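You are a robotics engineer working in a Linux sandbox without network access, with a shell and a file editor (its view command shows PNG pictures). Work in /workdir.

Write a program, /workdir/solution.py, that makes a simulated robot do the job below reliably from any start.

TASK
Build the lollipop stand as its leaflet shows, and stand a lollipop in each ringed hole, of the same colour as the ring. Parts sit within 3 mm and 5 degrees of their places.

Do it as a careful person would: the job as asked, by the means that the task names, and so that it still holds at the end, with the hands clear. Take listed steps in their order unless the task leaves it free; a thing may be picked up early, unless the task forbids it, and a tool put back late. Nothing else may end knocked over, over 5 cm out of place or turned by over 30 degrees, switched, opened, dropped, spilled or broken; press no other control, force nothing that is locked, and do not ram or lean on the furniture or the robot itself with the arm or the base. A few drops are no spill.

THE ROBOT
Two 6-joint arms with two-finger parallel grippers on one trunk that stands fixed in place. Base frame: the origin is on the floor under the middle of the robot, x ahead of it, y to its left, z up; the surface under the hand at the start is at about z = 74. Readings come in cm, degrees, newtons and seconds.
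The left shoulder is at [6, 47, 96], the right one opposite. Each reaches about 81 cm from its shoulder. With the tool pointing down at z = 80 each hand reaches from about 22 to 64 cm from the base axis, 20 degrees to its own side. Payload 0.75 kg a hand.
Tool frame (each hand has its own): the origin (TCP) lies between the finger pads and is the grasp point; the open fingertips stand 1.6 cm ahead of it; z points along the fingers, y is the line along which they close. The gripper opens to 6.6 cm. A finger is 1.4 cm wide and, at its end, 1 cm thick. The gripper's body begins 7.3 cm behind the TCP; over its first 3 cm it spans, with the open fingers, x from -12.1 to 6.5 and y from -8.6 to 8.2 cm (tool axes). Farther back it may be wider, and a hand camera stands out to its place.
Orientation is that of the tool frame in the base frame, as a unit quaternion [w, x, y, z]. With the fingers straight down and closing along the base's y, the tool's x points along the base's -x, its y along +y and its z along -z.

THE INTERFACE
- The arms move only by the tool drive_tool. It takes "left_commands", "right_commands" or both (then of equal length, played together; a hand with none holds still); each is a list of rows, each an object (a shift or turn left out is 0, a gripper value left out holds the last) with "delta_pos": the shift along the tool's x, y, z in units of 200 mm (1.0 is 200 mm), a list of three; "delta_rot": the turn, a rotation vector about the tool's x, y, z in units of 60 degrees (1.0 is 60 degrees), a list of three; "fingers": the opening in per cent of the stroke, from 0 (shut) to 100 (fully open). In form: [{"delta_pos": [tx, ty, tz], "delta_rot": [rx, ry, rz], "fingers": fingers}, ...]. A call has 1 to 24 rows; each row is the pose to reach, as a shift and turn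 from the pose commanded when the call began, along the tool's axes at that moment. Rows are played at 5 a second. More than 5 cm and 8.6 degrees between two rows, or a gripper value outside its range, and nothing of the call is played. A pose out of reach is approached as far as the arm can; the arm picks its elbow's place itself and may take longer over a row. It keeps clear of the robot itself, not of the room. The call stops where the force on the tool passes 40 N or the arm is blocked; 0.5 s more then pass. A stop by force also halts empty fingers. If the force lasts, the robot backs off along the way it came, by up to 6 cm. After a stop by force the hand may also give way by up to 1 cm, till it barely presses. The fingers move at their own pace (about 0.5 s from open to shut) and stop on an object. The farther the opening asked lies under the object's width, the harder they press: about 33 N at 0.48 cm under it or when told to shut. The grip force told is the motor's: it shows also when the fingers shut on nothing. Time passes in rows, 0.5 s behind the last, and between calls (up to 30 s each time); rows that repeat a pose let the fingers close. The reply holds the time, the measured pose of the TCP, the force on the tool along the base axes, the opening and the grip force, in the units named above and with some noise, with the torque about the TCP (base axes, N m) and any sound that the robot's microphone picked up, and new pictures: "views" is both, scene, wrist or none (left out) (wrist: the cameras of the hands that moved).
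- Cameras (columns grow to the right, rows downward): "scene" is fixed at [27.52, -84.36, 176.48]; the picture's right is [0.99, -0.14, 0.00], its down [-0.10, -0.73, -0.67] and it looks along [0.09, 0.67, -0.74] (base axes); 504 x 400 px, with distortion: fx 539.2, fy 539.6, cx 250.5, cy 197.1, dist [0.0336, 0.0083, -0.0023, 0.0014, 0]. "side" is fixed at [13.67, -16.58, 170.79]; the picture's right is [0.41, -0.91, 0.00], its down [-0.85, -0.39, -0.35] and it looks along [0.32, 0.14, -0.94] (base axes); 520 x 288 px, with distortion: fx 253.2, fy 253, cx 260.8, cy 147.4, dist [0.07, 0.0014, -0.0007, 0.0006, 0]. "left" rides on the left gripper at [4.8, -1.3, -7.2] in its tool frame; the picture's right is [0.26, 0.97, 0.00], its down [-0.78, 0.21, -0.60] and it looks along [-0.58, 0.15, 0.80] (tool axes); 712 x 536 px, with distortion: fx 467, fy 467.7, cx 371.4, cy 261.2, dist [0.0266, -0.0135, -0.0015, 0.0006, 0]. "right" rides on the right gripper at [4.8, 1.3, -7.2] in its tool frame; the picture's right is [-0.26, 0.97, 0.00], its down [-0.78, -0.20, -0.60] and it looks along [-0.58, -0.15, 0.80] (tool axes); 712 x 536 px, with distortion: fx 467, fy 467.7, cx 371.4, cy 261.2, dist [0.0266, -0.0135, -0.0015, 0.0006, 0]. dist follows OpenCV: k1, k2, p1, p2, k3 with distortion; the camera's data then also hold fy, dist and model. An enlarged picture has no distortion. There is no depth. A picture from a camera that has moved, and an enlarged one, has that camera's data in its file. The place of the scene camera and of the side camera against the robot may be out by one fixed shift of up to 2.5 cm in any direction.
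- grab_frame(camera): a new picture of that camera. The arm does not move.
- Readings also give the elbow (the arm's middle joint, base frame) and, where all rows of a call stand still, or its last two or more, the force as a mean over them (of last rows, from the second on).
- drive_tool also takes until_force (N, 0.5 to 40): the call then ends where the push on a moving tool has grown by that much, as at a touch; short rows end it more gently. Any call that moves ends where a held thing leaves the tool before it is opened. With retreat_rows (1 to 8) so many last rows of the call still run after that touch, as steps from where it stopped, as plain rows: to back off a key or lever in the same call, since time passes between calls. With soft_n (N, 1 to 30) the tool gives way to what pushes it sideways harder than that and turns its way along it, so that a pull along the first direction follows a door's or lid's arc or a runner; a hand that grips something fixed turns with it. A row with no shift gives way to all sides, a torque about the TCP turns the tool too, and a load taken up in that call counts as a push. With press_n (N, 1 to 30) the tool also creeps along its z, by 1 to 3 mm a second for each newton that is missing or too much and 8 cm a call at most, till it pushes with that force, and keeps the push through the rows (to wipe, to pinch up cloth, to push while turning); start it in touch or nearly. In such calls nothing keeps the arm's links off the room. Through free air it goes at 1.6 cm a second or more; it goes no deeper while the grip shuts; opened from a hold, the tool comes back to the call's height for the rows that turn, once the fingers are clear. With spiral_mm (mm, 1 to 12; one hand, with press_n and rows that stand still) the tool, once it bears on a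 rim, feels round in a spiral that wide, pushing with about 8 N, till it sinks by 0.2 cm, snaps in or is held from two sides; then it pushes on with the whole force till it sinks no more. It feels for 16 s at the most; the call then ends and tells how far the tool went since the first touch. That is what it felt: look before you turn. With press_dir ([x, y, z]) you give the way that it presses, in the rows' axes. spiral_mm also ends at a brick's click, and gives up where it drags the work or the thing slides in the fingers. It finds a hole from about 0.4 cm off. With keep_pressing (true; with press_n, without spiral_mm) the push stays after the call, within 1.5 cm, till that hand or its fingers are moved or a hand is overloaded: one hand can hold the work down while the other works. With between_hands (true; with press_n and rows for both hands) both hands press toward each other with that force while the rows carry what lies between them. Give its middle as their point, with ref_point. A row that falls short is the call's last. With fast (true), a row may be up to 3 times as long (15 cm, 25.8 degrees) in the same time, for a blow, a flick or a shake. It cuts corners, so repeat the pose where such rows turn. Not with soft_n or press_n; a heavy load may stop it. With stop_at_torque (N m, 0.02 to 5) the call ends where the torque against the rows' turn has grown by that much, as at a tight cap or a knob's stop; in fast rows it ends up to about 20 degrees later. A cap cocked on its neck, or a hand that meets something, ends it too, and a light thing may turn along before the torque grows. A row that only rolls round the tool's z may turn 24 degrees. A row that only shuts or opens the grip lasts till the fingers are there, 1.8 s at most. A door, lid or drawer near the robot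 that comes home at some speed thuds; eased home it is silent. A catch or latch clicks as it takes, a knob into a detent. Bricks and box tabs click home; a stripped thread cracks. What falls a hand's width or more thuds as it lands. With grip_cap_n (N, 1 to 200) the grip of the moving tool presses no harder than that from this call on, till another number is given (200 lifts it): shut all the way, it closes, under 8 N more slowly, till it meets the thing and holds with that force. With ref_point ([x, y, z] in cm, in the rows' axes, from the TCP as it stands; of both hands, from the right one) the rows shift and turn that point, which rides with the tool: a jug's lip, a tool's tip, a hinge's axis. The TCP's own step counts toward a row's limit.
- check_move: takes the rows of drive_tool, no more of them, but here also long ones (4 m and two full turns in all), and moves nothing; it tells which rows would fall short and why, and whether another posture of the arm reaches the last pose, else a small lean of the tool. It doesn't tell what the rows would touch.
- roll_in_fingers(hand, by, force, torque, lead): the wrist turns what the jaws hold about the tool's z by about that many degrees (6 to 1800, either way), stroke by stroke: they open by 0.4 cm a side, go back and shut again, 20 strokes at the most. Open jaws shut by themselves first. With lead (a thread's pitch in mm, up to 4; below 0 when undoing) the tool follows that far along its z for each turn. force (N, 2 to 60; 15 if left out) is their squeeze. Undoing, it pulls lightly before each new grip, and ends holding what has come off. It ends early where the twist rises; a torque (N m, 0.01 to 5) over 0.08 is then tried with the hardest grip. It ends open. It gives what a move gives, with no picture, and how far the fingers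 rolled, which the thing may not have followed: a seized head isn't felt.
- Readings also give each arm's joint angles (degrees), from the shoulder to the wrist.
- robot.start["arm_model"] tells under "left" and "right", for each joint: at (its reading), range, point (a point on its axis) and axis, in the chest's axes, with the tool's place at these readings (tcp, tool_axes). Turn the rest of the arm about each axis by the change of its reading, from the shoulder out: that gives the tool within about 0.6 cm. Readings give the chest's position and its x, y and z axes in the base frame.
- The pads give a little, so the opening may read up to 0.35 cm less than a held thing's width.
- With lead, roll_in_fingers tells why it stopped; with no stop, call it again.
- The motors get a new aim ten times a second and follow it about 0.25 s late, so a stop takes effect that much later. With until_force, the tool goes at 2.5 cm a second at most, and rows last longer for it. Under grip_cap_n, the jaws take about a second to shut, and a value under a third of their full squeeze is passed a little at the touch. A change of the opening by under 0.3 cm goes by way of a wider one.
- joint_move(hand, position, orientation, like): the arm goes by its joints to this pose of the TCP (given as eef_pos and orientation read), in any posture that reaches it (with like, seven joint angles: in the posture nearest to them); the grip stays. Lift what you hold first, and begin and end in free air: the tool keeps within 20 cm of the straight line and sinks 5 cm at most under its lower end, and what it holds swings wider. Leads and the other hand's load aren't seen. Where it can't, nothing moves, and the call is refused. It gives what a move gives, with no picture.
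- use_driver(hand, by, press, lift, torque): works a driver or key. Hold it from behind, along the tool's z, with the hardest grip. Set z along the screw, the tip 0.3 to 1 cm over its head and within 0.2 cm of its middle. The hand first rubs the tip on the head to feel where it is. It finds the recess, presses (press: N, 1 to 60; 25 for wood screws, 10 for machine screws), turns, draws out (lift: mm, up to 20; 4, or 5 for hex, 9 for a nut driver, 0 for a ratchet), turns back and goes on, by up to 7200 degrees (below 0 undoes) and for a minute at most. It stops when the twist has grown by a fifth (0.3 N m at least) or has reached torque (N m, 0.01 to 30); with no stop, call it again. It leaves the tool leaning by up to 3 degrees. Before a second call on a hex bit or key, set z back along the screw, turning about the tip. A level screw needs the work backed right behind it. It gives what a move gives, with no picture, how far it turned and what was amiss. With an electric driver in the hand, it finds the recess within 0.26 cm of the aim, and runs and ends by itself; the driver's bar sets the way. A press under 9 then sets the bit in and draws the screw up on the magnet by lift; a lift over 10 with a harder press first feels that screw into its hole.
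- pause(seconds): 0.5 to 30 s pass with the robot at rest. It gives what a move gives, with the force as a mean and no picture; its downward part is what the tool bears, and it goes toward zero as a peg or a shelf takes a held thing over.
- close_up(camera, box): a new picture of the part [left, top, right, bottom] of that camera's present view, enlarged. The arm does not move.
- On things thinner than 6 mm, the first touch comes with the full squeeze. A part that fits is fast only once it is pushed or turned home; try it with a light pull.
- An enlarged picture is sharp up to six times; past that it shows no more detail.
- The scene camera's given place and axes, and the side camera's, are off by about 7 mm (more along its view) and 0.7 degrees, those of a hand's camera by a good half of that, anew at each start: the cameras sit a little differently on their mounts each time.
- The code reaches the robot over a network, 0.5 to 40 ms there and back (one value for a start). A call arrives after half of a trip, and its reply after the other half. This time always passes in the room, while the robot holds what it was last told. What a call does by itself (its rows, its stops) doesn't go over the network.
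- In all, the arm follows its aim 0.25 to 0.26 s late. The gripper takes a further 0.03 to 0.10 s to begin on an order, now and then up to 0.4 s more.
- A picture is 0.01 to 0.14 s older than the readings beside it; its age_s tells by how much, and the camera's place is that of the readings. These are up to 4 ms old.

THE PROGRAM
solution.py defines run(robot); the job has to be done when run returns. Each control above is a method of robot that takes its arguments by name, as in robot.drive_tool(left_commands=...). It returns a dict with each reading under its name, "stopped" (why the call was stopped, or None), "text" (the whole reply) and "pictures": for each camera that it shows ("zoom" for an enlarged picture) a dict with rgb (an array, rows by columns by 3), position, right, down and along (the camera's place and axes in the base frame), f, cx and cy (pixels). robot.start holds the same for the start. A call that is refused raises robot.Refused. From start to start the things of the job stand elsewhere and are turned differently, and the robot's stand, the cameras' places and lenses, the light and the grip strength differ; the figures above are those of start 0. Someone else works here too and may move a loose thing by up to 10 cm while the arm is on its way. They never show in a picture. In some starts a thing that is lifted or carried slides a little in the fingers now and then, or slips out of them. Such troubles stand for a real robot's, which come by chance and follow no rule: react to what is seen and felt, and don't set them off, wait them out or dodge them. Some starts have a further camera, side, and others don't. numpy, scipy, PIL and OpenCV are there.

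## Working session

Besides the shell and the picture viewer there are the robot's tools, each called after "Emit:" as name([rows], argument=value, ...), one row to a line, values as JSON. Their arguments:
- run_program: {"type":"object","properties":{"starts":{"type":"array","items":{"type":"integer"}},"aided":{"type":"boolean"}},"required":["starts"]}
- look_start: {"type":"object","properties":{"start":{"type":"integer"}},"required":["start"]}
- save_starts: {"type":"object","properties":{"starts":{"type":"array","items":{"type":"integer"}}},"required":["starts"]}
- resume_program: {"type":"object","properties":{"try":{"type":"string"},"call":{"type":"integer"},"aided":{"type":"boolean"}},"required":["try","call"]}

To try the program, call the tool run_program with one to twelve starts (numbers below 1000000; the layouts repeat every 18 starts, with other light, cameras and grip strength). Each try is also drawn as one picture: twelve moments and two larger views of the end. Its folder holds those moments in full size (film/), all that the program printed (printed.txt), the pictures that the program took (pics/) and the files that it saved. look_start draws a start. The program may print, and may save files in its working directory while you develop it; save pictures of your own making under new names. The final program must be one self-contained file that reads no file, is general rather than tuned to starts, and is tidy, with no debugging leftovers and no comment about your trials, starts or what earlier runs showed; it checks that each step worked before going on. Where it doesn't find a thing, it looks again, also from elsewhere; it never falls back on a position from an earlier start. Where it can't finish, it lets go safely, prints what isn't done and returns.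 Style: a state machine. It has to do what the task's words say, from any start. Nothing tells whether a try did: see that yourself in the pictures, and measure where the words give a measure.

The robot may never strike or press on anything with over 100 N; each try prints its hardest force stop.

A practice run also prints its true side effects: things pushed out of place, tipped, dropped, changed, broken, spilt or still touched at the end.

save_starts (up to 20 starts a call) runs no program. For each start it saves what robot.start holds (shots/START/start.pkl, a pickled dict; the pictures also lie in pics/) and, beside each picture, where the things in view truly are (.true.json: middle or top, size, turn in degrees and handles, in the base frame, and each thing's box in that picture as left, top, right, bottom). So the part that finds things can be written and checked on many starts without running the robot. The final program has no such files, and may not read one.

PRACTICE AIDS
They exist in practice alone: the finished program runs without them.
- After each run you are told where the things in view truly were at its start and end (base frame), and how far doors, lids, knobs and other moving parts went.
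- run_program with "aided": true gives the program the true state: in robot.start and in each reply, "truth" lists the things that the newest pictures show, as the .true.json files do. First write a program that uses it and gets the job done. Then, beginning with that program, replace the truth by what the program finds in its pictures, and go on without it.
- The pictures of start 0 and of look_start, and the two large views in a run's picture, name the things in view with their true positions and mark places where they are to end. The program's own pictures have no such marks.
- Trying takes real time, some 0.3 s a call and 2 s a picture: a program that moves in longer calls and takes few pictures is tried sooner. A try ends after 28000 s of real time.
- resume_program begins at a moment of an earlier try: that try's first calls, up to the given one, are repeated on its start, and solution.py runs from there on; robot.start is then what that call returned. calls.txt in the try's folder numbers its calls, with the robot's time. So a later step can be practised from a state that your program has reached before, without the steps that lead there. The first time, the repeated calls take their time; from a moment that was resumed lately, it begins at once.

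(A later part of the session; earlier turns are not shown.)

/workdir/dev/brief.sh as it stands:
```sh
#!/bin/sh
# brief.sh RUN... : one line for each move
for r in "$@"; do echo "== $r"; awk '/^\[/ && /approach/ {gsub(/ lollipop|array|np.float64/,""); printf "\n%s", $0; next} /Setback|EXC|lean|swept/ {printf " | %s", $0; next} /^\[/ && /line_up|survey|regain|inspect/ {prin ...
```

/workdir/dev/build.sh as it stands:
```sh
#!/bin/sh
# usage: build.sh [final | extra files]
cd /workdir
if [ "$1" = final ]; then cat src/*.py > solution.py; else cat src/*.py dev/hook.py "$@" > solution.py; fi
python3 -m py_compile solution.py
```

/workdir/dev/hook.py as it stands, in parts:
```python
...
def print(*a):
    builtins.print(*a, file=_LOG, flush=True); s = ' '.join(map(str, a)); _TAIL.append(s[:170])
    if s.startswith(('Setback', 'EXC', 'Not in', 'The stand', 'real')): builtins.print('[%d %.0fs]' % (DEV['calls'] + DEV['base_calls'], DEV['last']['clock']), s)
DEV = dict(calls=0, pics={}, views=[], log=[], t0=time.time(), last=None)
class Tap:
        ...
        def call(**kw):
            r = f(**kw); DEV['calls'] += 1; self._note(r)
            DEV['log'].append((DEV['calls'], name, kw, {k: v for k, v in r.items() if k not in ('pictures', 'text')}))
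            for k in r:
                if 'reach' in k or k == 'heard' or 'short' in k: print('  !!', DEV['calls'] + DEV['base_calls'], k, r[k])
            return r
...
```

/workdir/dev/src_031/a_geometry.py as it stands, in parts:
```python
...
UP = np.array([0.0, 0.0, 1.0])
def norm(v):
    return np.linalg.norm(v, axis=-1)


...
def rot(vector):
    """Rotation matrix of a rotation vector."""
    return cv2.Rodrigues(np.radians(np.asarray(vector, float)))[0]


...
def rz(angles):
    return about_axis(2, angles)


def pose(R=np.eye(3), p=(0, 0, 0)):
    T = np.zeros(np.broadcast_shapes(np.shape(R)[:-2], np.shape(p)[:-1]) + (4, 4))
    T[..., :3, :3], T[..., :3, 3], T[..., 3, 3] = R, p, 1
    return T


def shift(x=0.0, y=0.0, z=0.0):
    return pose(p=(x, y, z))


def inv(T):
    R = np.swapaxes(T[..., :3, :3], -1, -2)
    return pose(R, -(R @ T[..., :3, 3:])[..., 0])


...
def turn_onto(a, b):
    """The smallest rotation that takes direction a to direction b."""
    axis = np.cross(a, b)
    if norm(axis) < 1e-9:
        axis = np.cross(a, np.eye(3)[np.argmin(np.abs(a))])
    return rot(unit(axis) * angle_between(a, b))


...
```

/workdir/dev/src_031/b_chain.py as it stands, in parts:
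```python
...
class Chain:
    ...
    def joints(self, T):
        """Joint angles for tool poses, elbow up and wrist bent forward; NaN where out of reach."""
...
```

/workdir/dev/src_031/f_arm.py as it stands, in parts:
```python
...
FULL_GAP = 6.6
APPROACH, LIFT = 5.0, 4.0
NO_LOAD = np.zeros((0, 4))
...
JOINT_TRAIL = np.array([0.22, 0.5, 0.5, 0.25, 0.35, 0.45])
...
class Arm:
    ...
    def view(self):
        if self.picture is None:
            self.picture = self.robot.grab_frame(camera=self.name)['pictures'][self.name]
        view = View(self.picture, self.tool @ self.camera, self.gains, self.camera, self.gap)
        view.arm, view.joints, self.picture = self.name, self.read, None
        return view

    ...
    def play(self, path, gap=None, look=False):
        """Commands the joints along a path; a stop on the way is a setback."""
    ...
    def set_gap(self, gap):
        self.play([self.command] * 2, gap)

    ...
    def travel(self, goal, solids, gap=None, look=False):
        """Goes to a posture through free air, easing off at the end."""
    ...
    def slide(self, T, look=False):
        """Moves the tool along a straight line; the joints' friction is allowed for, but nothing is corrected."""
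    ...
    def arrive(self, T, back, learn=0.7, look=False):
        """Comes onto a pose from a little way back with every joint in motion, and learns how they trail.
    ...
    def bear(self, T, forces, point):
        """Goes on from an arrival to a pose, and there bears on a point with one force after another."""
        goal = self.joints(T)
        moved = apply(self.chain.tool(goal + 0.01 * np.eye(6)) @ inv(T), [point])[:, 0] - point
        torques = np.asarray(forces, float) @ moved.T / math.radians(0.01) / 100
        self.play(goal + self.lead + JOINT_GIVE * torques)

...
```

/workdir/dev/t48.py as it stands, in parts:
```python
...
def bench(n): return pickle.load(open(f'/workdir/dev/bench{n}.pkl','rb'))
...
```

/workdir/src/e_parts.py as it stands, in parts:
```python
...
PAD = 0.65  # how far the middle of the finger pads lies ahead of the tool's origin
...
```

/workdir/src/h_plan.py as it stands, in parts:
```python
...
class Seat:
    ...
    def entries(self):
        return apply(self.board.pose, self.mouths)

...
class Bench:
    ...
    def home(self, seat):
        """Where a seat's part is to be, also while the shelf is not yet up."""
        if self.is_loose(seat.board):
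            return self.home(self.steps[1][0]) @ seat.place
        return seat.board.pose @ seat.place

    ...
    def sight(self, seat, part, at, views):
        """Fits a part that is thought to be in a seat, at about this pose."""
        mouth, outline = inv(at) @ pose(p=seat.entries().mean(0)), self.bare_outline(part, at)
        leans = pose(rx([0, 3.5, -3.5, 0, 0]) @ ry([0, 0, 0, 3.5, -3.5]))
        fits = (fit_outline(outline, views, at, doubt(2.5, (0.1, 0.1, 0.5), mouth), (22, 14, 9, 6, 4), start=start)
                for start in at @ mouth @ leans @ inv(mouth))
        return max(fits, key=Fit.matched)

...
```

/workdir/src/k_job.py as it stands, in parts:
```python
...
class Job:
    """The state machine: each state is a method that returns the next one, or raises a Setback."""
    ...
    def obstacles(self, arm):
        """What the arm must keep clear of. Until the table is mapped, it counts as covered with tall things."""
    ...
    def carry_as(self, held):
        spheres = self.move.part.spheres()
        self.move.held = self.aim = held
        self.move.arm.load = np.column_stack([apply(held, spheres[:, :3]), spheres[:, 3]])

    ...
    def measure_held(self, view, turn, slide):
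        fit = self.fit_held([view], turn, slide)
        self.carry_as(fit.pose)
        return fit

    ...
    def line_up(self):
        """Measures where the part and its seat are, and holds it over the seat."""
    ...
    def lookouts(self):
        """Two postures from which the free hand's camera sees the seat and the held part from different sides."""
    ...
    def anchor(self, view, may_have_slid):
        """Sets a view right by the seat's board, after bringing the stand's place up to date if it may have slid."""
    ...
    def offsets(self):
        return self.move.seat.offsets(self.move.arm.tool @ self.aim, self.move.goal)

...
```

```bash
cd /workdir; dev/brief.sh 033_start150 | head -12; for r in 145 147 148 149 150 151 152 153; do grep "home?" runs/033_start$r/log.txt | grep lollipop | tail -7 | awk '{gsub(/[\[\]]/," "); printf "%s %.1f (%.2f,%.2f,%.2f)  ", substr($2,1,3), $NF, $4,$5,$6} END {print ""}'; done
```

```text
== 033_start150

[37 89s] approach ('pink', 'left', 7.0, ([30.73, 9.82]), 'h0')
[48 121s] approach ('red', 'left', 22.0, ([61.05, 0.15]), 'nudge-1.5') | swept [ 0.37 -1.3 0.19] F [5.0, -3.7, -1.7]
[53 135s] approach ('red', 'left', 23.4, ([61.64, 0.96]), 'nudge1.5')
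[55 139s] approach ('red', 'right', 14.6, ([ 35.62, -12.7 ]), 'h4')
[67 168s] approach ('post', 'right', 1.7, 'seat', 'h0') line_up
[88 212s] approach ('post', 'right', 0.6, 'seat', 'h0') | Setback: the right arm stopped (stopped in row 10 (right hand): the held thing left the tool; the commanded pose is now the measured one). survey
[118 278s] approach ('post', 'right', 1.2, 'seat', 'h0') line_up
[139 331s] approach ('shelf', 'right', 3.3, 'seat', 'h0') line_up | Setback: no part that is next in turn can be reached. survey | Setback: no part that is next in turn can be reached. survey | Setback: no part that is next in tur
[233 572s] approach ('sign', 'right', 1.4, 'seat', 'h0') line_up
[253 620s] approach ('pink', 'left', 0.5, 'seat', 'h0') line_up
pin 5.8 (-0.19,0.05,0.10)  blu 5.1 (-0.05,0.03,0.07)  pur 1.0 (-0.05,-0.03,0.05)  ora 4.0 (-0.04,0.02,-0.35)  gre 2.8 (-0.06,0.06,-0.37)  yel 0.7 (-0.06,0.02,-0.39)  red 2.1 (-0.04,-0.03,-0.35)  
pin 5.3 (-0.10,-0.01,-0.01)  blu 5.4 (-0.10,-0.04,0.02)  pur 5.3 (-0.04,0.05,-0.02)  ora 1.5 (-0.02,-0.01,-0.58)  gre 2.2 (-0.02,0.00,-0.53)  yel 3.3 (0.04,0.02,-0.50)  red 3.7 (-0.03,0.01,-0.52)  
pin 6.5 (-0.14,0.00,0.12)  blu 6.5 (-0.15,0.01,0.14)  pur 5.1 (-0.12,0.03,0.10)  ora 3.6 (-0.02,0.05,-0.31)  gre 2.9 (0.00,-0.02,-0.37)  yel 4.4 (-0.02,0.02,-0.37)  red 4.6 (0.03,0.02,-0.36)  
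pin 2.0 (-0.11,0.10,-0.01)  blu 3.6 (-0.08,0.05,0.06)  pur 4.0 (-0.07,-0.02,0.02)  ora 3.2 (-0.06,0.14,-0.43)  gre 2.7 (-0.09,0.06,-0.42)  yel 1.3 (-0.02,0.00,-0.43)  red 1.1 (-0.04,0.01,-0.38)  
pin 4.8 (-0.04,0.01,0.07)  blu 5.5 (-0.08,0.07,0.05)  pur 5.2 (-0.13,0.00,0.00)  ora 3.8 (-0.01,0.00,-0.42)  gre 3.9 (-0.05,0.02,-0.44)  yel 3.8 (0.01,0.02,-0.42)  red 3.3 (0.00,-0.03,-0.37)  
pin 5.6 (-0.08,0.00,-0.01)  blu 5.8 (-0.10,0.07,0.04)  pur 3.8 (-0.09,0.09,-0.02)  ora 4.1 (-0.05,0.01,-0.50)  gre 4.0 (-0.09,0.00,-0.51)  yel 2.3 (-0.06,0.02,-0.47)  red 1.5 (0.01,-0.02,-0.43)  
pin 5.8 (-0.01,-0.08,-0.02)  blu 5.2 (-0.10,-0.02,0.02)  pur 5.4 (0.03,-0.04,-0.04)  ora 2.1 (0.02,-0.04,-0.50)  gre 2.2 (-0.01,-0.05,-0.53)  yel 3.8 (0.08,-0.02,-0.51)  red 2.6 (0.06,-0.04,-0.53)  
pin 5.7 (-0.07,0.04,0.04)  blu 6.5 (-0.04,0.04,0.13)  pur 5.6 (-0.04,0.01,0.07)  ora 1.1 (-0.03,-0.04,-0.38)  gre 3.1 (0.02,-0.02,-0.36)  yel 2.8 (0.02,-0.04,-0.40)  red 4.5 (0.08,-0.02,-0.32)  
```

```bash
cd /workdir; for r in 145 147 148 149 150 151 152 153; do grep "home?" runs/033_start$r/log.txt | grep lollipop | awk '{gsub(/[\[\]]/," "); printf "%s %.1f  ", substr($2,1,3), $NF} END {print ""}'; done; awk '/approach.*pink.*seat/ {p=1} /approach.*orange/ {p=0} p' runs/033_start145/log.txt | cut -c1-190; cat dev/resume.py
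```

```text
pin 3.8  blu 4.7  pur 0.6  ora 3.0  gre 2.8  yel 1.3  red 2.2  pin 5.8  blu 5.1  pur 1.0  ora 4.0  gre 2.8  yel 0.7  red 2.1  
pin 5.2  blu 4.5  pur 5.1  ora 1.8  gre 1.3  yel 2.8  red 4.0  pin 5.3  blu 5.4  pur 5.3  ora 1.5  gre 2.2  yel 3.3  red 3.7  
pin 1.5  blu 5.1  pur 2.5  ora 3.6  gre 2.7  yel 3.6  red 2.2  pin 6.6  blu 6.3  pur 4.7  ora 3.6  gre 2.7  yel 4.5  red 4.5  pin 6.5  blu 6.5  pur 5.1  ora 3.6  gre 2.9  yel 4.4  red 4.6  
pin 1.8  blu 4.1  pur 2.9  ora 3.4  gre 2.6  yel 1.1  red 1.3  pin 1.7  blu 5.0  pur 3.9  ora 3.4  gre 2.7  yel 1.3  red 1.1  pin 2.0  blu 3.6  pur 4.0  ora 3.2  gre 2.7  yel 1.3  red 1.1  
pin 1.5  blu 5.1  pur 3.1  ora 2.9  gre 3.0  yel 3.7  red 2.9  pin 4.2  blu 5.4  pur 5.2  ora 4.2  gre 3.8  yel 4.0  red 3.8  pin 4.8  blu 5.5  pur 5.2  ora 3.8  gre 3.9  yel 3.8  red 3.3  
pin 6.0  blu 5.5  pur 3.5  ora 3.6  gre 3.7  yel 3.3  red 1.6  pin 5.6  blu 5.8  pur 3.8  ora 4.1  gre 4.0  yel 2.3  red 1.5  
pin 5.5  blu 1.9  pur 4.1  ora 1.2  gre 1.0  yel 3.4  red 2.8  pin 5.5  blu 5.3  pur 5.7  ora 2.0  gre 1.9  yel 3.7  red 2.4  pin 5.8  blu 5.2  pur 5.4  ora 2.1  gre 2.2  yel 3.8  red 2.6  
pin 2.6  blu 3.3  pur 3.9  ora 0.3  gre 2.1  yel 2.5  red 2.0  pin 5.9  blu 6.9  pur 5.8  ora 0.4  gre 2.4  yel 2.6  red 3.8  pin 5.7  blu 6.5  pur 5.6  ora 1.1  gre 3.1  yel 2.8  red 4.5  
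[153 372s] approach ('pink lollipop', 'left', 0.6, 'seat', 'h0')
     fit52 pink lollipop turn [-0.2  0.  -0. ] move [-0.2   0.01  0.13] head 36/48 stick 37/38 tip 0/6
     fit53 pink lollipop turn [0.1 1.3 0. ] move [0.03 0.01 0.17] head 37/48 stick 38/38 tip 6/6
[156 381s] grasp 
     miss [0.02 0.   0.03] F [-2.0, 0.9, 0.9]
     gap 2.62
     fit54 pink lollipop turn [0.  0.7 0. ] move [-0.01  0.   -0.15] head 26/31 stick 26/32 tip 6/6
[159 386s] carry 
[161 394s] line_up 
     fit55 pink lollipop turn [-0.2 -0.3  0. ] move [-0.02  0.01  0.02] head 24/30 stick 32/32 tip 6/6
     fit56 shelf turn [-0.  -0.  -0.2] move [-0.05  0.01  0.03] pink 33/36 rim 17/17
     tip at [0.5  0.57 0.  ] beside [0.17 0.88 0.  ] pitch 72.8 [-0.02  0.01  0.53]
     fit57 pink lollipop turn [ 0.  -0.2 -0. ] move [-0.02  0.    0.05] head 26/29 stick 31/32 tip 6/6
     fit58 shelf turn [-0.  -0.   0.1] move [ 0.   -0.01  0.04] pink 33/36 rim 14/16
     tip at [0.25 0.88 0.  ] beside [ 0.17  0.88 -0.  ] pitch 73.0 [-0.04  0.01  0.58]
     hover off [-0.01 -0.09  2.13] turn [-0.1 -0.1  0.1] F [0.4, 0.4, 1.2] dq [-0.29  0.8   0.19  0.14 -0.28 -0.04] gap 2.62
[164 401s] insert 
     entry off [0.06 0.   1.18] turn [-0.1  0.1  0.1] F [0.3, -0.4, 1.2] dq [-0.37  0.91  0.26  0.35 -0.19 -0.26] gap 2.62
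     half off [0.03 0.   0.79] turn [0.1 0.2 0. ] F [-0.4, 0.8, 0.9] dq [-0.36  0.8   0.34  0.56 -0.16 -0.52] gap 2.62
     push 0 off [0.04 0.01 0.41] turn [-0.1  0.1  0.2] F [0.3, -0.6, 0.1] dq [-0.32  0.82  0.39  0.5  -0.37 -0.36] gap 2.62
     fit59 pink lollipop turn [-0.  0.  0.] move [0. 0. 0.] 
[168 406s] release 
[170 409s] check 
     fit60 shelf turn [-0. -0. -0.] move [ 0.01 -0.    0.05] pink 31/32 rim 23/23
     fit61 pink lollipop turn [0.3 3.8 0. ] move [-0.45  0.12  0.08] head 39/48 stick 24/30
     home? pink lollipop [-0.06  0.02  0.09] 3.847124181564867
[170 409s] choose 
[170 409s] approach ('blue lollipop', 'left', 0.7, 'seat', 'h0')
     fit62 blue lollipop turn [0.2 0.  0. ] move [-0.04 -0.04  0.05] head 37/46 stick 37/38 tip 2/6
     fit63 blue lollipop turn [0.1 0.8 0. ] move [0.   0.01 0.04] head 35/48 stick 38/38 tip 6/6
[173 418s] grasp 
     miss [0.01 0.03 0.05] F [0.7, -0.3, 1.3]
     gap 2.6
     fit64 blue lollipop turn [-0.5  0.3 -0. ] move [ 0.    0.01 -0.16] head 21/29 stick 32/34 tip 6/6
[176 423s] carry 
[178 431s] line_up 
     fit65 blue lollipop turn [-0.3 -1.3 -0. ] move [-0.09  0.05  0.26] head 24/30 stick 35/36 tip 6/6
     fit66 shelf turn [-0.  -0.  -0.1] move [0.   0.   0.04] blue 32/36 pink 0/2 rim 13/13
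     tip at [0.12 0.92 0.  ] beside [ 0.01  0.9  -0.  ] pitch 78.2 [-0.09  0.06  0.75]
     hover off [-0.    0.06  2.12] turn [ 0.1  0.3 -0.1] F [0.3, -0.8, 1.6] dq [-0.45  1.3  -0.21  0.29  0.18 -0.28] gap 2.6
[180 436s] insert 
     entry off [ 0.02 -0.02  1.04] turn [-0.1 -0.2  0.4] F [1.5, -0.3, 1.8] dq [-0.34  0.94  0.2   0.28 -0.35 -0.09] gap 2.6
     half off [-0.02 -0.01  0.55] turn [0.1 0.  0.4] F [-0.5, 1.4, 0.5] dq [-0.31  0.71  0.34  0.56 -0.33 -0.38] gap 2.6
     push 0 off [-0.   -0.05  0.28] turn [-0.1 -0.1  0.2] F [0.5, -1.2, 0.4] dq [-0.34  1.02  0.07  0.26 -0.16 -0.06] gap 2.6
     fit67 blue lollipop turn [-0. -0. -0.] move [0. 0. 0.] 
[184 441s] release 
[186 444s] check 
     fit68 shelf turn [-0. -0.  0.] move [0.01 0.02 0.04] blue 33/33 pink 14/14 rim 15/15
     fit69 blue lollipop turn [ 0.1 -4.7 -0. ] move [0.57 0.01 0.01] head 35/42 stick 31/32
     home? blue lollipop [0.07 0.01 0.03] 4.721168150850317
[186 444s] choose 
[186 444s] approach ('purple lollipop', 'right', 1.2, 'seat', 'h0')
     fit70 purple lollipop turn [-5.9  0.  -0.1] move [0.46 0.06 0.05] head 36/48 stick 38/38 tip 6/6
     fit71 purple lollipop turn [-0.2  0.8  0. ] move [-0.03 -0.03 -0.03] head 35/48 stick 38/38 tip 6/6
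[191 458s] grasp 
     miss [-0.04 -0.03  0.18] F [-2.0, -1.7, 1.6]
     gap 2.64
     fit72 purple lollipop turn [-0.2  0.7 -0. ] move [ 0.13 -0.03 -0.04] head 20/29 stick 30/30 tip 6/6
[195 465s] carry 
[197 473s] line_up 
     fit73 purple lollipop turn [-0.1 -0.7  0. ] move [-0.03  0.    0.12] head 17/29 stick 29/30 tip 6/6
     fit74 shelf turn [-0.  -0.   0.2] move [-0.02  0.01  0.  ] purple 32/36 rim 15/16
     tip at [ 0.28 -0.78  0.  ] beside [ 0.14 -0.89  0.  ] pitch 69.2 [ 0.1  -0.02  0.72]
     hover off [0.13 0.03 2.29] turn [ 0.6 -0.2  0. ] F [0.5, 0.5, 1.6] dq [ 0.42  1.07 -0.02  0.06 -0.02 -0.29] gap 2.64
     hover off [-0.06  0.05  2.09] turn [-0.1 -0.1 -0.1] F [0.1, 0.0, 0.8] dq [ 0.27  0.88  0.31 -0.15 -0.35  0.07] gap 2.64
[200 480s] insert 
     entry off [0.01 0.02 1.02] turn [ 0. -0. -0.] F [0.6, 0.6, 0.6] dq [ 0.29  0.81  0.35 -0.09 -0.33 -0.04] gap 2.64
     half off [-0.01  0.01  0.77] turn [ 0.  -0.  -0.2] F [-0.7, -0.7, 1.7] dq [ 0.24  0.73  0.53 -0.2  -0.56  0.06] gap 2.64
     push 0 off [0.01 0.06 0.3 ] turn [ 0.  -0.1 -0.1] F [-0.6, 0.2, 0.2] dq [ 0.26  0.73  0.53 -0.13 -0.41  0.05] gap 2.64
     fit75 purple lollipop turn [-0. -0.  0.] move [0. 0. 0.] 
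[204 484s] release 
[206 487s] check 
     fit76 shelf turn [-0. -0. -0.] move [ 0.01 -0.04  0.  ] purple 32/32 rim 21/21
     fit77 purple lollipop turn [ 0.1 -0.6  0. ] move [ 0.05  0.05 -0.06] head 36/48 stick 22/30
     home? purple lollipop [-0.01  0.03 -0.06] 0.5906607416543741
[206 487s] choose 
"""usage: resume.py RUN:CALL[:state] ... [extra dev files]: builds solution.py so that it goes on from those moments"""
import sys,pickle,base64,subprocess,glob
extra=[a for a in sys.argv[1:] if a.endswith('.py')]; L=[]
for a in sys.argv[1:]:
    if a in extra: continue
    run,call,*name=a.split(':'); call=int(call)
    S=[s for s in pickle.load(open(f'/workdir/runs/{run}/states.pkl','rb')) if s[0]==call and (not name or name[0]==s[1])][0]
    L.append((call,base64.b64encode(S[2]))); print('resumes at',run,S[:2])
open('/workdir/dev/_resume.py','w').write(f'''
def dev_run(robot):
    def miss(item):
        job = item[1][0]
        return sum(norm(a.nominal.tool(a.read)[:3, 3] - robot.start[a.name + '_eef_pos']) for a in job.arms)
    DEV['base_calls'], (job, name) = min([(c, _thaw(base64.b64decode(d), robot)) for c, d in {L!r}], key=miss)
    for a in job.arms:
        a.lens = View(robot.grab_frame(camera=a.name)['pictures'][a.name], np.eye(4), a.gains, a.camera, FULL_GAP)
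    if 'dev_fix' in globals(): dev_fix(job)
    job.work(getattr(job, name))
''')
subprocess.run(['/workdir/dev/build.sh','dev/_resume.py',*extra])
```

```bash
cd /workdir; cat > dev/e7.py <<'EOF'

def lean_of(job, views):
    m = job.move
    for v in views:
        try: job.anchor(v, False)
        except Setback: pass
    fit = job.bench.sight(m.seat, m.part, job.bench.home(m.seat), views)
    L = inv(job.bench.home(m.seat)) @ fit.pose
    return fit, np.degrees(L[:2, 2]), L[:3, 3]

def still(arm, **kw):
    return arm.call(arm.robot.drive_tool, **{arm.name + '_commands': [{'delta_pos': [0, 0, 0]}] * kw.pop('n', 2)}, views='none', **kw)

def put(job, tilt=0, off=0, drop=0.3, cap=None, down=0, az=180):
    m = job.move; arm, part = m.arm, m.part
    job.tries = 0; job.line_up()
    mouth = m.seat.entries().mean(0); tool = m.goal @ inv(job.aim)
    u = m.seat.board.pose[:3, :3] @ rz(az)[:, 0]
    T = lambda k: pose(p=mouth + k * off * u) @ pose(rot(k * tilt * np.cross(UP, u))) @ pose(p=-mouth)
    arm.arrive(shift(z=part.depth - 0.4) @ tool, 1.5 * UP, learn=0)
    arm.bear(T(0.5) @ shift(z=part.depth / 3 + drop) @ tool, np.zeros((2, 3)), mouth)
    arm.bear(T(1) @ shift(z=drop) @ tool, np.zeros((3, 3)) - down * UP, mouth)
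    L = inv(job.bench.home(m.seat)) @ arm.tool @ job.aim
    note = 'held lean %s off %s F %s' % (np.degrees(L[:2, 2]).round(1), job.offsets().ravel(), arm.force)
    if cap: still(arm, grip_cap_n=cap, n=5); note += ' gap %.2f' % arm.gap
    return note

def experiment(job):
    m = job.move; arm, part = m.arm, m.part; w = arm.other
    DEV['loud'] = 0
    R = arm.tool[:3, :3].copy()
    q = job.lookouts()[0]
    w.travel(q, job.obstacles(w), FULL_GAP)
    for i, variant in enumerate(VARIANTS):
        arm.slide(shift(z=3) @ arm.tool, look=True)
        job.measure_held(arm.view(), (2, 4, 2), (0.3, 0.1, 0.3))
        note = put(job, **variant)
        arm.load = NO_LOAD; part.pose = m.goal
        arm.set_gap(m.hold.release)
        arm.slide(arm.tool @ shift(z=-APPROACH), look=True)
        fit, lean, head = lean_of(job, [arm.view(), w.view()])
        arm.call(arm.robot.pause, seconds=30)
        fit, lean2, head2 = lean_of(job, [arm.view(), w.view()])
        tr = [t['centre'] for t in DEV.get('truth', []) if t['name'] == part.name]
        print('>>', i, variant, note, '| lean', lean.round(1), '%.1f' % norm(lean), 'later', lean2.round(1), '%.1f' % norm(lean2), 'head', head2, tr[:1])
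        if variant.get('cap'): still(arm, grip_cap_n=200, n=1)
        Rt = turn_onto(UP, fit.pose[:3, 2]) @ R
        tool = pose(Rt, fit.pose[:3, 3] - Rt @ (PAD * UP))
        arm.arrive(tool, -2.5 * tool[:3, 2])
        arm.set_gap(0)
        part.pose = None
        held = inv(arm.tool) @ fit.pose
        held[:3, :3] = turn_onto(m.held[:3, 2], held[:3, 2]) @ m.held[:3, :3]; held[1, 3] = 0
        job.carry_as(held)
def dev_fix(job):
    job.work = lambda state: experiment(job)
    DEV['job'] = job
VARIANTS = [dict(), dict(tilt=2, off=0.2, drop=0.1), dict(tilt=2, off=0.2, drop=0, down=1, cap=2), dict(drop=0, down=1, cap=2)] * 4
EOF
python3 dev/resume.py 033_start145:168:release dev/e7.py
```

```text
resumes at 033_start145 (168, 'release')
```

Emit:
resume_program(try="033_start145", call=168, aided=true)

```text
start 145: the program ran to its end; ended at 414 s after 5 calls; force stops 0; side effects: lo sign is still touched; lo pink is still touched; picture: runs/034_start145/film.png
truly, at the start (base frame, cm): stand post middle [36.7, -20.5, 79.5], turned -76.0 degrees; stand post middle [38.4, -27.3, 79.5], turned -76.0 degrees; stand shelf middle [35.2, -0.7, 74.9], turned -89.0 degrees; lollipop sign middle [46.5, -21.7, 80.7], turned -76.0 degrees; purple lollipop middle [57.9, -11.2, 74.9], turned -27.0 degrees; blue lollipop middle [38.0, 32.1, 74.9], turned -123.0 degrees; pink lollipop middle [49.8, 33.7, 74.9], turned -108.0 degrees; red lollipop middle [64.0, 30.8, 74.9], turned -22.0 degrees; yellow lollipop middle [55.3, 13.6, 74.9], turned 75.0 degrees; green lollipop middle [32.4, 14.5, 74.9], turned -135.0 degrees; orange lollipop middle [32.8, 22.9, 76.0], turned -88.0 degrees; brown lollipop middle [43.4, 19.7, 78.8], turned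 -129.0 degrees; lollipop holder middle [46.8, 23.0, 75.0], turned -90.0 degrees; stand base middle [46.8, 1.5, 75.3], turned -90.0 degrees; parts holder middle [41.9, -22.8, 75.0], turned -76.0 degrees; folded orange t-shirt middle [47.0, 49.5, 77.1], turned -89.0 degrees
truly, at the end (base frame, cm): stand post middle [50.3, -7.1, 80.1], turned 95.0 degrees; stand post middle [50.3, 10.1, 80.1], turned -95.0 degrees; stand shelf middle [50.3, 1.5, 84.5], turned -90.0 degrees; lollipop sign middle [51.5, 1.4, 90.1], turned -90.0 degrees; purple lollipop middle [58.2, -17.2, 74.9], turned -14.0 degrees; blue lollipop middle [38.0, 32.1, 74.9], turned -123.0 degrees; pink lollipop middle [49.4, -3.5, 91.0], turned 87.0 degrees; red lollipop middle [64.0, 30.8, 74.9], turned -22.0 degrees; yellow lollipop middle [30.3, 38.2, 74.9], turned -9.0 degrees; green lollipop middle [32.4, 14.5, 74.9], turned -135.0 degrees; orange lollipop middle [32.8, 22.9, 76.0], turned -88.0 degrees; parts holder middle [41.7, -22.9, 75.0], turned -75.0 degrees; stand base middle [46.8, 1.5, 75.3], turned -90.0 degrees; lollipop leaflet middle [73.2, -4.8, 87.3], turned -91.0 degrees; brown lollipop middle [43.4, 19.7, 78.8], turned -129.0 degrees; green toffee middle [38.5, -37.5, 75.2], turned -89.0 degrees
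[173 414s] EXCEPTION                                    ~~~~~~~^^^^^^^^^^^^
  File "solution.py", line 2372, in _freeze
    f = io.BytesIO(); _P(f).dump((job, name)); return zlib.compress(f.getvalue())
                      ~~~~~~~~~~^^^^^^^^^^^^^
AttributeError: Can't get local object 'dev_fix.<locals>.<lambda>'

filled 4
[173 414s] real 201 s, cpu 1 s
```

```bash
cd /workdir; sed -i 's/    job.work = lambda state: experiment(job)/    Job.work = lambda self, state: experiment(self)/' dev/e7.py; python3 dev/resume.py 033_start145:168:release dev/e7.py
```

```text
resumes at 033_start145 (168, 'release')
```

Emit:
resume_program(try="033_start145", call=168, aided=true)

```text
start 145: the program ran to its end; ended at 1248 s after 267 calls; force stops 0; side effects: lo sign is still touched; lo pink is still touched; picture: runs/035_start145/film.png
truly, at the start (base frame, cm): stand post middle [36.7, -20.5, 79.5], turned -76.0 degrees; stand post middle [38.4, -27.3, 79.5], turned -76.0 degrees; stand shelf middle [35.2, -0.7, 74.9], turned -89.0 degrees; lollipop sign middle [46.5, -21.7, 80.7], turned -76.0 degrees; purple lollipop middle [57.9, -11.2, 74.9], turned -27.0 degrees; blue lollipop middle [38.0, 32.1, 74.9], turned -123.0 degrees; pink lollipop middle [49.8, 33.7, 74.9], turned -108.0 degrees; red lollipop middle [64.0, 30.8, 74.9], turned -22.0 degrees; yellow lollipop middle [55.3, 13.6, 74.9], turned 75.0 degrees; green lollipop middle [32.4, 14.5, 74.9], turned -135.0 degrees; orange lollipop middle [32.8, 22.9, 76.0], turned -88.0 degrees; brown lollipop middle [43.4, 19.7, 78.8], turned -129.0 degrees; lollipop holder middle [46.8, 23.0, 75.0], turned -90.0 degrees; stand base middle [46.8, 1.5, 75.3], turned -90.0 degrees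; parts holder middle [41.9, -22.8, 75.0], turned -76.0 degrees; folded orange t-shirt middle [47.0, 49.5, 77.1], turned -89.0 degrees
truly, at the end (base frame, cm): stand post middle [50.3, -7.1, 80.1], turned 95.0 degrees; stand post middle [50.3, 10.1, 80.1], turned -95.0 degrees; stand shelf middle [50.4, 1.6, 84.5], turned -90.0 degrees; lollipop sign middle [51.6, 1.5, 90.1], turned -90.0 degrees; purple lollipop middle [58.2, -17.2, 74.9], turned -14.0 degrees; blue lollipop middle [38.0, 32.1, 74.9], turned -123.0 degrees; pink lollipop middle [49.7, -3.3, 88.5], turned 86.0 degrees; red lollipop middle [64.0, 30.8, 74.9], turned -22.0 degrees; yellow lollipop middle [30.3, 38.2, 74.9], turned -9.0 degrees; green lollipop middle [32.4, 14.5, 74.9], turned -135.0 degrees; orange lollipop middle [32.8, 22.9, 76.0], turned -88.0 degrees; stand base middle [46.8, 1.5, 75.3], turned -90.0 degrees; parts holder middle [41.7, -22.9, 75.0], turned -75.0 degrees; lollipop leaflet middle [73.2, -4.8, 87.3], turned -91.0 degrees; brown lollipop middle [43.4, 19.7, 78.8], turned -129.0 degrees; green toffee middle [38.5, -37.5, 75.2], turned -89.0 degrees
filled 4
[435 1248s] real 472 s, cpu 21 s
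```

```bash
cd /workdir; grep '^>>' $(ls -d runs/* | tail -1)/log.txt
```

```text
>> 0 {} held lean [0.1 0.2] off [-0.03 -0.1   0.34] F [ 0.4 -0.5  0.9] | lean [ 2.7 -1.3] 3.0 later [ 2.8 -1.2] 3.1 head [ 0.35 -0.19  0.01] [[49.7, -3.7, 88.4]]
>> 1 {'tilt': 2, 'off': 0.2, 'drop': 0.1} held lean [-2.1 -0.1] off [0.11 0.21 0.13] F [ 0.5 -1.   1.6] | lean [-5.   2.5] 5.6 later [-4.9  2.5] 5.5 head [-0.57  0.3  -0.01] [[49.2, -3.3, 88.4]]
>> 2 {'tilt': 2, 'off': 0.2, 'drop': 0, 'down': 1, 'cap': 2} held lean [-1.8  0.2] off [-0.01  0.17  0.1 ] F [ 0.2 -1.9  2.2] gap 2.69 | lean [-4.3  4.2] 6.0 later [-4.4  4. ] 5.9 head [-0.5   0.48 -0.02] [[49.2, -3.2, 88.4]]
>> 3 {'drop': 0, 'down': 1, 'cap': 2} held lean [-0.1  0.1] off [ 0.04 -0.02  0.13] F [ 0.2 -0.8  3.7] gap 2.70 | lean [3.6 3. ] 4.7 later [3.8 3.1] 4.9 head [ 0.47  0.36 -0.01] [[49.8, -3.2, 88.4]]
>> 4 {} held lean [ 0.2 -0.2] off [-0.11  0.08  0.4 ] F [ 0.  -0.4  1.3] | lean [4.6 0.6] 4.6 later [4.6 0.7] 4.6 head [0.58 0.07 0.01] [[49.8, -3.4, 88.4]]
>> 5 {'tilt': 2, 'off': 0.2, 'drop': 0.1} held lean [-1.8 -0.1] off [0.26 0.24 0.12] F [ 1.1 -0.3  1.6] | lean [-4.6  3.6] 5.9 later [-4.6  3.6] 5.9 head [-0.53  0.43 -0.03] [[49.2, -3.2, 88.4]]
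>> 6 {'tilt': 2, 'off': 0.2, 'drop': 0, 'down': 1, 'cap': 2} held lean [-2.1  0. ] off [0.04 0.04 0.12] F [-0.9 -0.7  2.5] gap 2.67 | lean [-5.3  2. ] 5.6 later [-5.2  1.9] 5.6 head [-0.6   0.24 -0.01] [[49.2, -3.3, 88.4]]
>> 7 {'drop': 0, 'down': 1, 'cap': 2} held lean [-0.3  0.4] off [-0.02 -0.05  0.08] F [-2.2  2.8  5.1] gap 2.68 | lean [-3.7  4.4] 5.8 later [-3.7  4.4] 5.8 head [-0.41  0.52  0.  ] [[49.3, -3.1, 88.4]]
>> 8 {} held lean [-0.1 -0. ] off [ 0.03 -0.01  0.43] F [-0.2  0.4  1.1] | lean [2.  3.8] 4.3 later [2.1 3.8] 4.3 head [0.29 0.44 0.01] [[49.7, -3.2, 88.4]]
>> 9 {'tilt': 2, 'off': 0.2, 'drop': 0.1} held lean [-1.8  0.1] off [0.23 0.3  0.21] F [ 0.1 -1.1  1.3] | lean [-4.5  4. ] 6.1 later [-4.6  4.1] 6.2 head [-0.52  0.48 -0.02] [[49.3, -3.2, 88.4]]
>> 10 {'tilt': 2, 'off': 0.2, 'drop': 0, 'down': 1, 'cap': 2} held lean [-2.  0.] off [0.04 0.08 0.08] F [ 0.1 -0.6  2.2] gap 2.70 | lean [-5.   2.4] 5.6 later [-5.1  2.6] 5.7 head [-0.58  0.3  -0.  ] [[49.2, -3.3, 88.4]]
>> 11 {'drop': 0, 'down': 1, 'cap': 2} held lean [ 0.2 -0.2] off [-0.04  0.16  0.09] F [-1.   1.7  3. ] gap 2.67 | lean [-0.6  5.6] 5.7 later [-0.6  5.7] 5.7 head [-0.05  0.67 -0.  ] [[49.5, -3.0, 88.4]]
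>> 12 {} held lean [-0.1  0.2] off [0.04 0.04 0.25] F [-0.6  0.5  0.6] | lean [-2.4  4.9] 5.4 later [-2.4  4.8] 5.4 head [-0.27  0.57 -0.02] [[49.4, -3.1, 88.4]]
>> 13 {'tilt': 2, 'off': 0.2, 'drop': 0.1} held lean [-2.   0.1] off [0.21 0.39 0.17] F [-0.1  0.4  1.8] | lean [-2.3  5.1] 5.6 later [-2.3  5.1] 5.6 head [-0.24  0.61 -0.01] [[49.4, -3.1, 88.4]]
>> 14 {'tilt': 2, 'off': 0.2, 'drop': 0, 'down': 1, 'cap': 2} held lean [-2.3  0.1] off [0.02 0.22 0.1 ] F [ 0.6 -1.2  2. ] gap 2.68 | lean [-4.4  4. ] 6.0 later [-4.4  4. ] 5.9 head [-0.5   0.47 -0.01] [[49.2, -3.1, 88.4]]
>> 15 {'drop': 0, 'down': 1, 'cap': 2} held lean [-0.3  0.2] off [ 0.12 -0.06  0.07] F [-0.4  0.2  4.1] gap 2.67 | lean [1.5 4.8] 5.0 later [1.5 4.7] 5.0 head [0.23 0.55 0.01] [[49.7, -3.1, 88.4]]
```

```bash
cd /workdir; cat > dev/e8.py <<'EOF'

def head_of(job, w):
    m = job.move; views = [m.arm.view(), w.view()]
    for v in views:
        try: job.anchor(v, False)
        except Setback: pass
    home = job.bench.home(m.seat)
    fit = job.bench.sight(m.seat, m.part, home, views)
    L = inv(home) @ fit.pose
    return fit, '(%5.2f %5.2f %5.2f|%4.1f %4.1f)' % (*L[:3, 3], *np.degrees(L[:2, 2]))

def still(arm, n=2, fingers=None, **kw):
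    rows = [{'delta_pos': [0, 0, 0]} for _ in range(n)]
    if fingers is not None: rows[0]['fingers'] = 100 * fingers / FULL_GAP
    return arm.call(arm.robot.drive_tool, **{arm.name + '_commands': rows}, views='none', **kw)

def put(job, drop=0.3, down=0, **_):
    m = job.move; arm, part = m.arm, m.part
    job.tries = 0; job.line_up()
    mouth = m.seat.entries().mean(0); tool = m.goal @ inv(job.aim)
    arm.arrive(shift(z=part.depth - 0.4) @ tool, 1.5 * UP, learn=0)
    arm.bear(shift(z=part.depth / 3 + drop) @ tool, np.zeros((2, 3)), mouth)
    arm.bear(shift(z=drop) @ tool, np.zeros((3, 3)) - down * UP, mouth)
    return 'off %s' % (job.offsets().ravel())

def experiment(job):
    m = job.move; arm, part = m.arm, m.part; w = arm.other
    DEV['loud'] = 0
    R = arm.tool[:3, :3].copy(); print('>> tool', R.T)
    q = job.lookouts()[0]
    w.travel(q, job.obstacles(w), FULL_GAP)
    for i, variant in enumerate(VARIANTS):
        arm.slide(shift(z=3) @ arm.tool, look=True)
        job.measure_held(arm.view(), (2, 4, 2), (0.3, 0.1, 0.3))
        notes = [put(job, **variant), 'held', head_of(job, w)[1]]
        arm.load = NO_LOAD; part.pose = m.goal
        if variant.get('cap'): still(arm, grip_cap_n=variant['cap'], n=5); notes += ['cap %.2f' % arm.gap, head_of(job, w)[1]]
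        for g in variant.get('gaps', ()):
            still(arm, fingers=g); notes += ['g %.2f' % arm.gap, head_of(job, w)[1]]
        arm.set_gap(m.hold.release); notes += ['open', head_of(job, w)[1]]
        arm.slide(arm.tool @ shift(z=-APPROACH), look=True)
        fit, s = head_of(job, w)
        print('>>', i, *notes, 'away', s)
        if variant.get('cap'): still(arm, grip_cap_n=200, n=1)
        Rt = turn_onto(UP, fit.pose[:3, 2]) @ R
        tool = pose(Rt, fit.pose[:3, 3] - Rt @ (PAD * UP))
        arm.arrive(tool, -2.5 * tool[:3, 2])
        arm.set_gap(0)
        part.pose = None
        held = inv(arm.tool) @ fit.pose
        held[:3, :3] = turn_onto(m.held[:3, 2], held[:3, 2]) @ m.held[:3, :3]; held[1, 3] = 0
        job.carry_as(held)
def dev_fix(job):
    Job.work = lambda self, state: experiment(self)
    DEV['job'] = job
VARIANTS = [dict(gaps=[2.8]), dict(drop=0.05, gaps=[2.8]), dict(drop=0.05, cap=1, gaps=[2.8]), dict(drop=0.3, cap=1, gaps=[2.75])] * 3
EOF
python3 dev/resume.py 033_start145:168:release dev/e8.py
```

```text
resumes at 033_start145 (168, 'release')
```

Emit:
resume_program(try="033_start145", call=168)

```text
start 145: the program ran to its end; ended at 696 s after 260 calls; force stops 0; side effects: lo pink is still touched; picture: runs/036_start145/film.png
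truly, at the start (base frame, cm): stand post middle [36.7, -20.5, 79.5], turned -76.0 degrees; stand post middle [38.4, -27.3, 79.5], turned -76.0 degrees; stand shelf middle [35.2, -0.7, 74.9], turned -89.0 degrees; lollipop sign middle [46.5, -21.7, 80.7], turned -76.0 degrees; purple lollipop middle [57.9, -11.2, 74.9], turned -27.0 degrees; blue lollipop middle [38.0, 32.1, 74.9], turned -123.0 degrees; pink lollipop middle [49.8, 33.7, 74.9], turned -108.0 degrees; red lollipop middle [64.0, 30.8, 74.9], turned -22.0 degrees; yellow lollipop middle [55.3, 13.6, 74.9], turned 75.0 degrees; green lollipop middle [32.4, 14.5, 74.9], turned -135.0 degrees; orange lollipop middle [32.8, 22.9, 76.0], turned -88.0 degrees; brown lollipop middle [43.4, 19.7, 78.8], turned -129.0 degrees; lollipop holder middle [46.8, 23.0, 75.0], turned -90.0 degrees; stand base middle [46.8, 1.5, 75.3], turned -90.0 degrees; parts holder middle [41.9, -22.8, 75.0], turned -76.0 degrees; folded orange t-shirt middle [47.0, 49.5, 77.1], turned -89.0 degrees
truly, at the end (base frame, cm): stand post middle [50.3, -7.1, 80.1], turned 95.0 degrees; stand post middle [50.3, 10.1, 80.1], turned -96.0 degrees; stand shelf middle [50.3, 1.6, 84.5], turned -90.0 degrees; lollipop sign middle [51.4, 1.5, 90.1], turned -90.0 degrees; purple lollipop middle [58.2, -17.2, 74.9], turned -14.0 degrees; blue lollipop middle [38.0, 32.1, 74.9], turned -123.0 degrees; pink lollipop middle [49.4, -3.1, 88.4], turned 91.0 degrees; red lollipop middle [64.0, 30.8, 74.9], turned -22.0 degrees; yellow lollipop middle [30.3, 38.2, 74.9], turned -9.0 degrees; green lollipop middle [32.4, 14.5, 74.9], turned -135.0 degrees; orange lollipop middle [32.8, 22.9, 76.0], turned -88.0 degrees; stand base middle [46.8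, 1.5, 75.3], turned -90.0 degrees; parts holder middle [41.7, -22.9, 75.0], turned -75.0 degrees; brown lollipop middle [43.4, 19.7, 78.8], turned -129.0 degrees; lollipop leaflet middle [73.2, -4.8, 87.3], turned -91.0 degrees; green toffee middle [38.5, -37.5, 75.2], turned -89.0 degrees
filled 4
[428 696s] real 310 s, cpu 25 s
```

```bash
cd /workdir; grep -A2 '^>>' $(ls -d runs/* | tail -1)/log.txt | grep -v "line_up\|tip at\|^--"
```

```text
>> tool [[ 0.29 -0.05  0.96]
 [-0.19 -0.98  0.  ]
 [ 0.94 -0.18 -0.29]]
>> 0 off [-0.09  0.03  0.17] held ( 0.02 -0.06  0.05| 0.3 -0.7) g 2.80 (-0.05 -0.06  0.00|-0.3 -0.6) open ( 0.33  0.38  0.02| 2.7  3.0) away ( 0.30  0.47  0.01| 2.4  3.9)
>> 1 off [ 0.02 -0.02  0.08] held (-0.00  0.02  0.01| 0.0  0.0) g 2.78 (-0.05  0.04  0.03|-0.5  0.2) open ( 0.09  0.31  0.01| 0.7  2.3) away ( 0.05  0.33  0.02| 0.3  2.5)
>> 2 off [0.02 0.04 0.07] held (-0.01 -0.02 -0.00| 0.0 -0.5) cap 2.69 ( 0.05  0.03  0.02| 0.2 -0.1) g 2.80 ( 0.29  0.08  0.03| 2.1  0.4) open ( 0.32  0.21  0.02| 2.4  1.6) away ( 0.30  0.22  0.03| 2.1  1.7)
>> 3 off [ 0.   -0.01  0.34] held ( 0.01 -0.00  0.28| 0.1 -0.2) cap 2.71 ( 0.04  0.08  0.00| 0.3  0.3) g 2.69 ( 0.35  0.06  0.03| 2.6  0.4) open ( 0.41  0.03  0.02| 3.1  0.3) away ( 0.42  0.47  0.01| 3.1  4.0)
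>> 4 off [0.06 0.01 0.29] held ( 0.09  0.03  0.20| 0.4 -0.0) g 2.77 ( 0.04  0.03 -0.01| 0.2  0.0) open ( 0.06  0.19  0.02| 0.2  1.4) away ( 0.05  0.20  0.02| 0.0  1.5)
>> 5 off [ 0.06 -0.02  0.12] held ( 0.06  0.03  0.04| 0.3 -0.1) g 2.80 ( 0.02  0.11  0.02|-0.2  0.7) open ( 0.01 -0.41  0.01|-0.2 -3.4) away ( 0.14  0.15  0.04| 0.7  1.1)
>> 6 off [ 0.08 -0.03  0.12] held ( 0.05 -0.07  0.00| 0.2 -0.4) cap 2.68 ( 0.05 -0.05  0.02| 0.1 -0.3) g 2.70 ( 0.18 -0.03  0.01| 1.1 -0.3) open ( 0.17 -0.01  0.01| 0.9 -0.0) away (-0.07  0.67 -0.01|-0.8  5.6)
>> 7 off [0.13 0.07 0.38] held ( 0.06  0.04  0.26| 0.4 -0.1) cap 2.70 ( 0.18  0.01 -0.01| 1.5 -0.3) g 2.68 ( 0.39  0.16 -0.00| 3.2  1.3) open ( 0.34  0.45  0.02| 2.8  3.7) away ( 0.31  0.45  0.03| 2.4  3.8)
>> 8 off [0.04 0.01 0.38] held ( 0.00  0.07  0.36|-0.0  0.3) g 2.81 ( 0.02  0.06  0.02| 0.1  0.2) open (-0.04 -0.36 -0.02|-0.4 -3.1) away (-0.01  0.66 -0.00|-0.3  5.6)
>> 9 off [0.04 0.06 0.09] held ( 0.05  0.01 -0.01| 0.3 -0.3) g 2.78 ( 0.00  0.15  0.01|-0.1  0.9) open (-0.22 -0.39  0.00|-1.9 -3.2) away (-0.39  0.52 -0.00|-3.4  4.4)
>> 10 off [ 0.1  -0.06  0.07] held ( 0.10 -0.05 -0.01| 0.4 -0.3) cap 2.65 ( 0.19  0.01 -0.02| 1.3 -0.1) g 2.63 ( 0.28  0.01  0.02| 2.0  0.0) open ( 0.34  0.01  0.02| 2.5  0.1) away ( 0.23  0.57  0.01| 1.7  4.8)
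>> 11 off [0.03 0.16 0.32] held ( 0.03  0.04  0.24| 0.2 -0.1) cap 2.65 (-0.01  0.09  0.30|-0.1  0.3) g 2.68 (-0.14  0.32 -0.03|-1.3  2.5) open (-0.14  0.31 -0.03|-1.4  2.4) away (-0.26  0.58 -0.01|-2.4  4.9)
real 310 s, cpu 25 s
```

```bash
cd /workdir; python3 - <<'EOF'
s=open('dev/e8.py').read()
s=s.replace("""        arm.slide(arm.tool @ shift(z=-APPROACH), look=True)
""","""        notes += ['dev', retreat(arm, variant['how'])]
""").replace("""still(arm, fingers=g); notes += ['g %.2f' % arm.gap, head_of(job, w)[1]]""","still(arm, fingers=g)")
s=s.replace("def experiment(job):","""def retreat(arm, how):
    T0 = arm.tool; out = []
    qs = arm.joints(T0 @ pose(p=np.outer(np.arange(6) * -0.4, UP)))
    way = qs[-1] - qs[0]
    if how == 'slide': lead = JOINT_TRAIL * np.clip(2.5 * way / 0.5, -1, 1)
    elif how == 'glide': lead = arm.lead + np.minimum(np.abs(way) / 0.3, 1) * (np.where(way > 0, arm.trail[0], arm.trail[1]) + JOINT_TRAIL * np.sign(way) - arm.lead)
    else: lead = arm.lead + np.minimum(np.abs(way) / 0.3, 1) * JOINT_TRAIL * (np.sign(way) + arm.sense) * (0.8 if how == 'loop' else 1)
    for a, b in zip(qs, qs[1:]):
        arm.play(np.linspace(a, b, 3)[1:] + lead)
        out.append('%.2f/%.2f' % tuple((inv(T0) @ arm.tool)[1:3, 3]))
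        if how == 'loop': lead = lead + 0.7 * np.clip(b - arm.read, -0.4, 0.4)
    arm.slide(T0 @ shift(z=-APPROACH), look=True)
    return how + ' ' + ' '.join(out)

def experiment(job):""")
s=s[:s.index('VARIANTS = [')]+"VARIANTS = [dict(drop=0.05, gaps=[2.8], how=h) for h in ('slide', 'glide', 'flip', 'loop')] * 3\n"
open('dev/e9.py','w').write(s)
EOF
python3 dev/resume.py 033_start145:168:release dev/e9.py
```

```text
resumes at 033_start145 (168, 'release')
```

Emit:
resume_program(try="033_start145", call=168)

```text
start 145: the program ran to its end; ended at 731 s after 271 calls; force stops 0; side effects: lo pink is still touched; picture: runs/037_start145/film.png
truly, at the start (base frame, cm): stand post middle [36.7, -20.5, 79.5], turned -76.0 degrees; stand post middle [38.4, -27.3, 79.5], turned -76.0 degrees; stand shelf middle [35.2, -0.7, 74.9], turned -89.0 degrees; lollipop sign middle [46.5, -21.7, 80.7], turned -76.0 degrees; purple lollipop middle [57.9, -11.2, 74.9], turned -27.0 degrees; blue lollipop middle [38.0, 32.1, 74.9], turned -123.0 degrees; pink lollipop middle [49.8, 33.7, 74.9], turned -108.0 degrees; red lollipop middle [64.0, 30.8, 74.9], turned -22.0 degrees; yellow lollipop middle [55.3, 13.6, 74.9], turned 75.0 degrees; green lollipop middle [32.4, 14.5, 74.9], turned -135.0 degrees; orange lollipop middle [32.8, 22.9, 76.0], turned -88.0 degrees; brown lollipop middle [43.4, 19.7, 78.8], turned -129.0 degrees; lollipop holder middle [46.8, 23.0, 75.0], turned -90.0 degrees; stand base middle [46.8, 1.5, 75.3], turned -90.0 degrees; parts holder middle [41.9, -22.8, 75.0], turned -76.0 degrees; folded orange t-shirt middle [47.0, 49.5, 77.1], turned -89.0 degrees
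truly, at the end (base frame, cm): stand post middle [50.3, -7.1, 80.1], turned 95.0 degrees; stand post middle [50.3, 10.1, 80.1], turned -96.0 degrees; stand shelf middle [50.3, 1.6, 84.5], turned -90.0 degrees; lollipop sign middle [52.1, 1.5, 90.1], turned -90.0 degrees; purple lollipop middle [58.2, -17.2, 74.9], turned -14.0 degrees; blue lollipop middle [38.0, 32.1, 74.9], turned -123.0 degrees; pink lollipop middle [49.5, -3.4, 88.4], turned 88.0 degrees; red lollipop middle [64.0, 30.8, 74.9], turned -22.0 degrees; yellow lollipop middle [30.3, 38.2, 74.9], turned -9.0 degrees; green lollipop middle [32.4, 14.5, 74.9], turned -135.0 degrees; orange lollipop middle [32.8, 22.9, 76.0], turned -88.0 degrees; stand base middle [46.8, 1.5, 75.3], turned -90.0 degrees; parts holder middle [41.7, -22.9, 75.0], turned -75.0 degrees; lollipop leaflet middle [73.2, -4.8, 87.3], turned -91.0 degrees; brown lollipop middle [43.4, 19.7, 78.8], turned -129.0 degrees; green toffee middle [38.5, -37.5, 75.2], turned -89.0 degrees
filled 4
[439 731s] real 311 s, cpu 24 s
```

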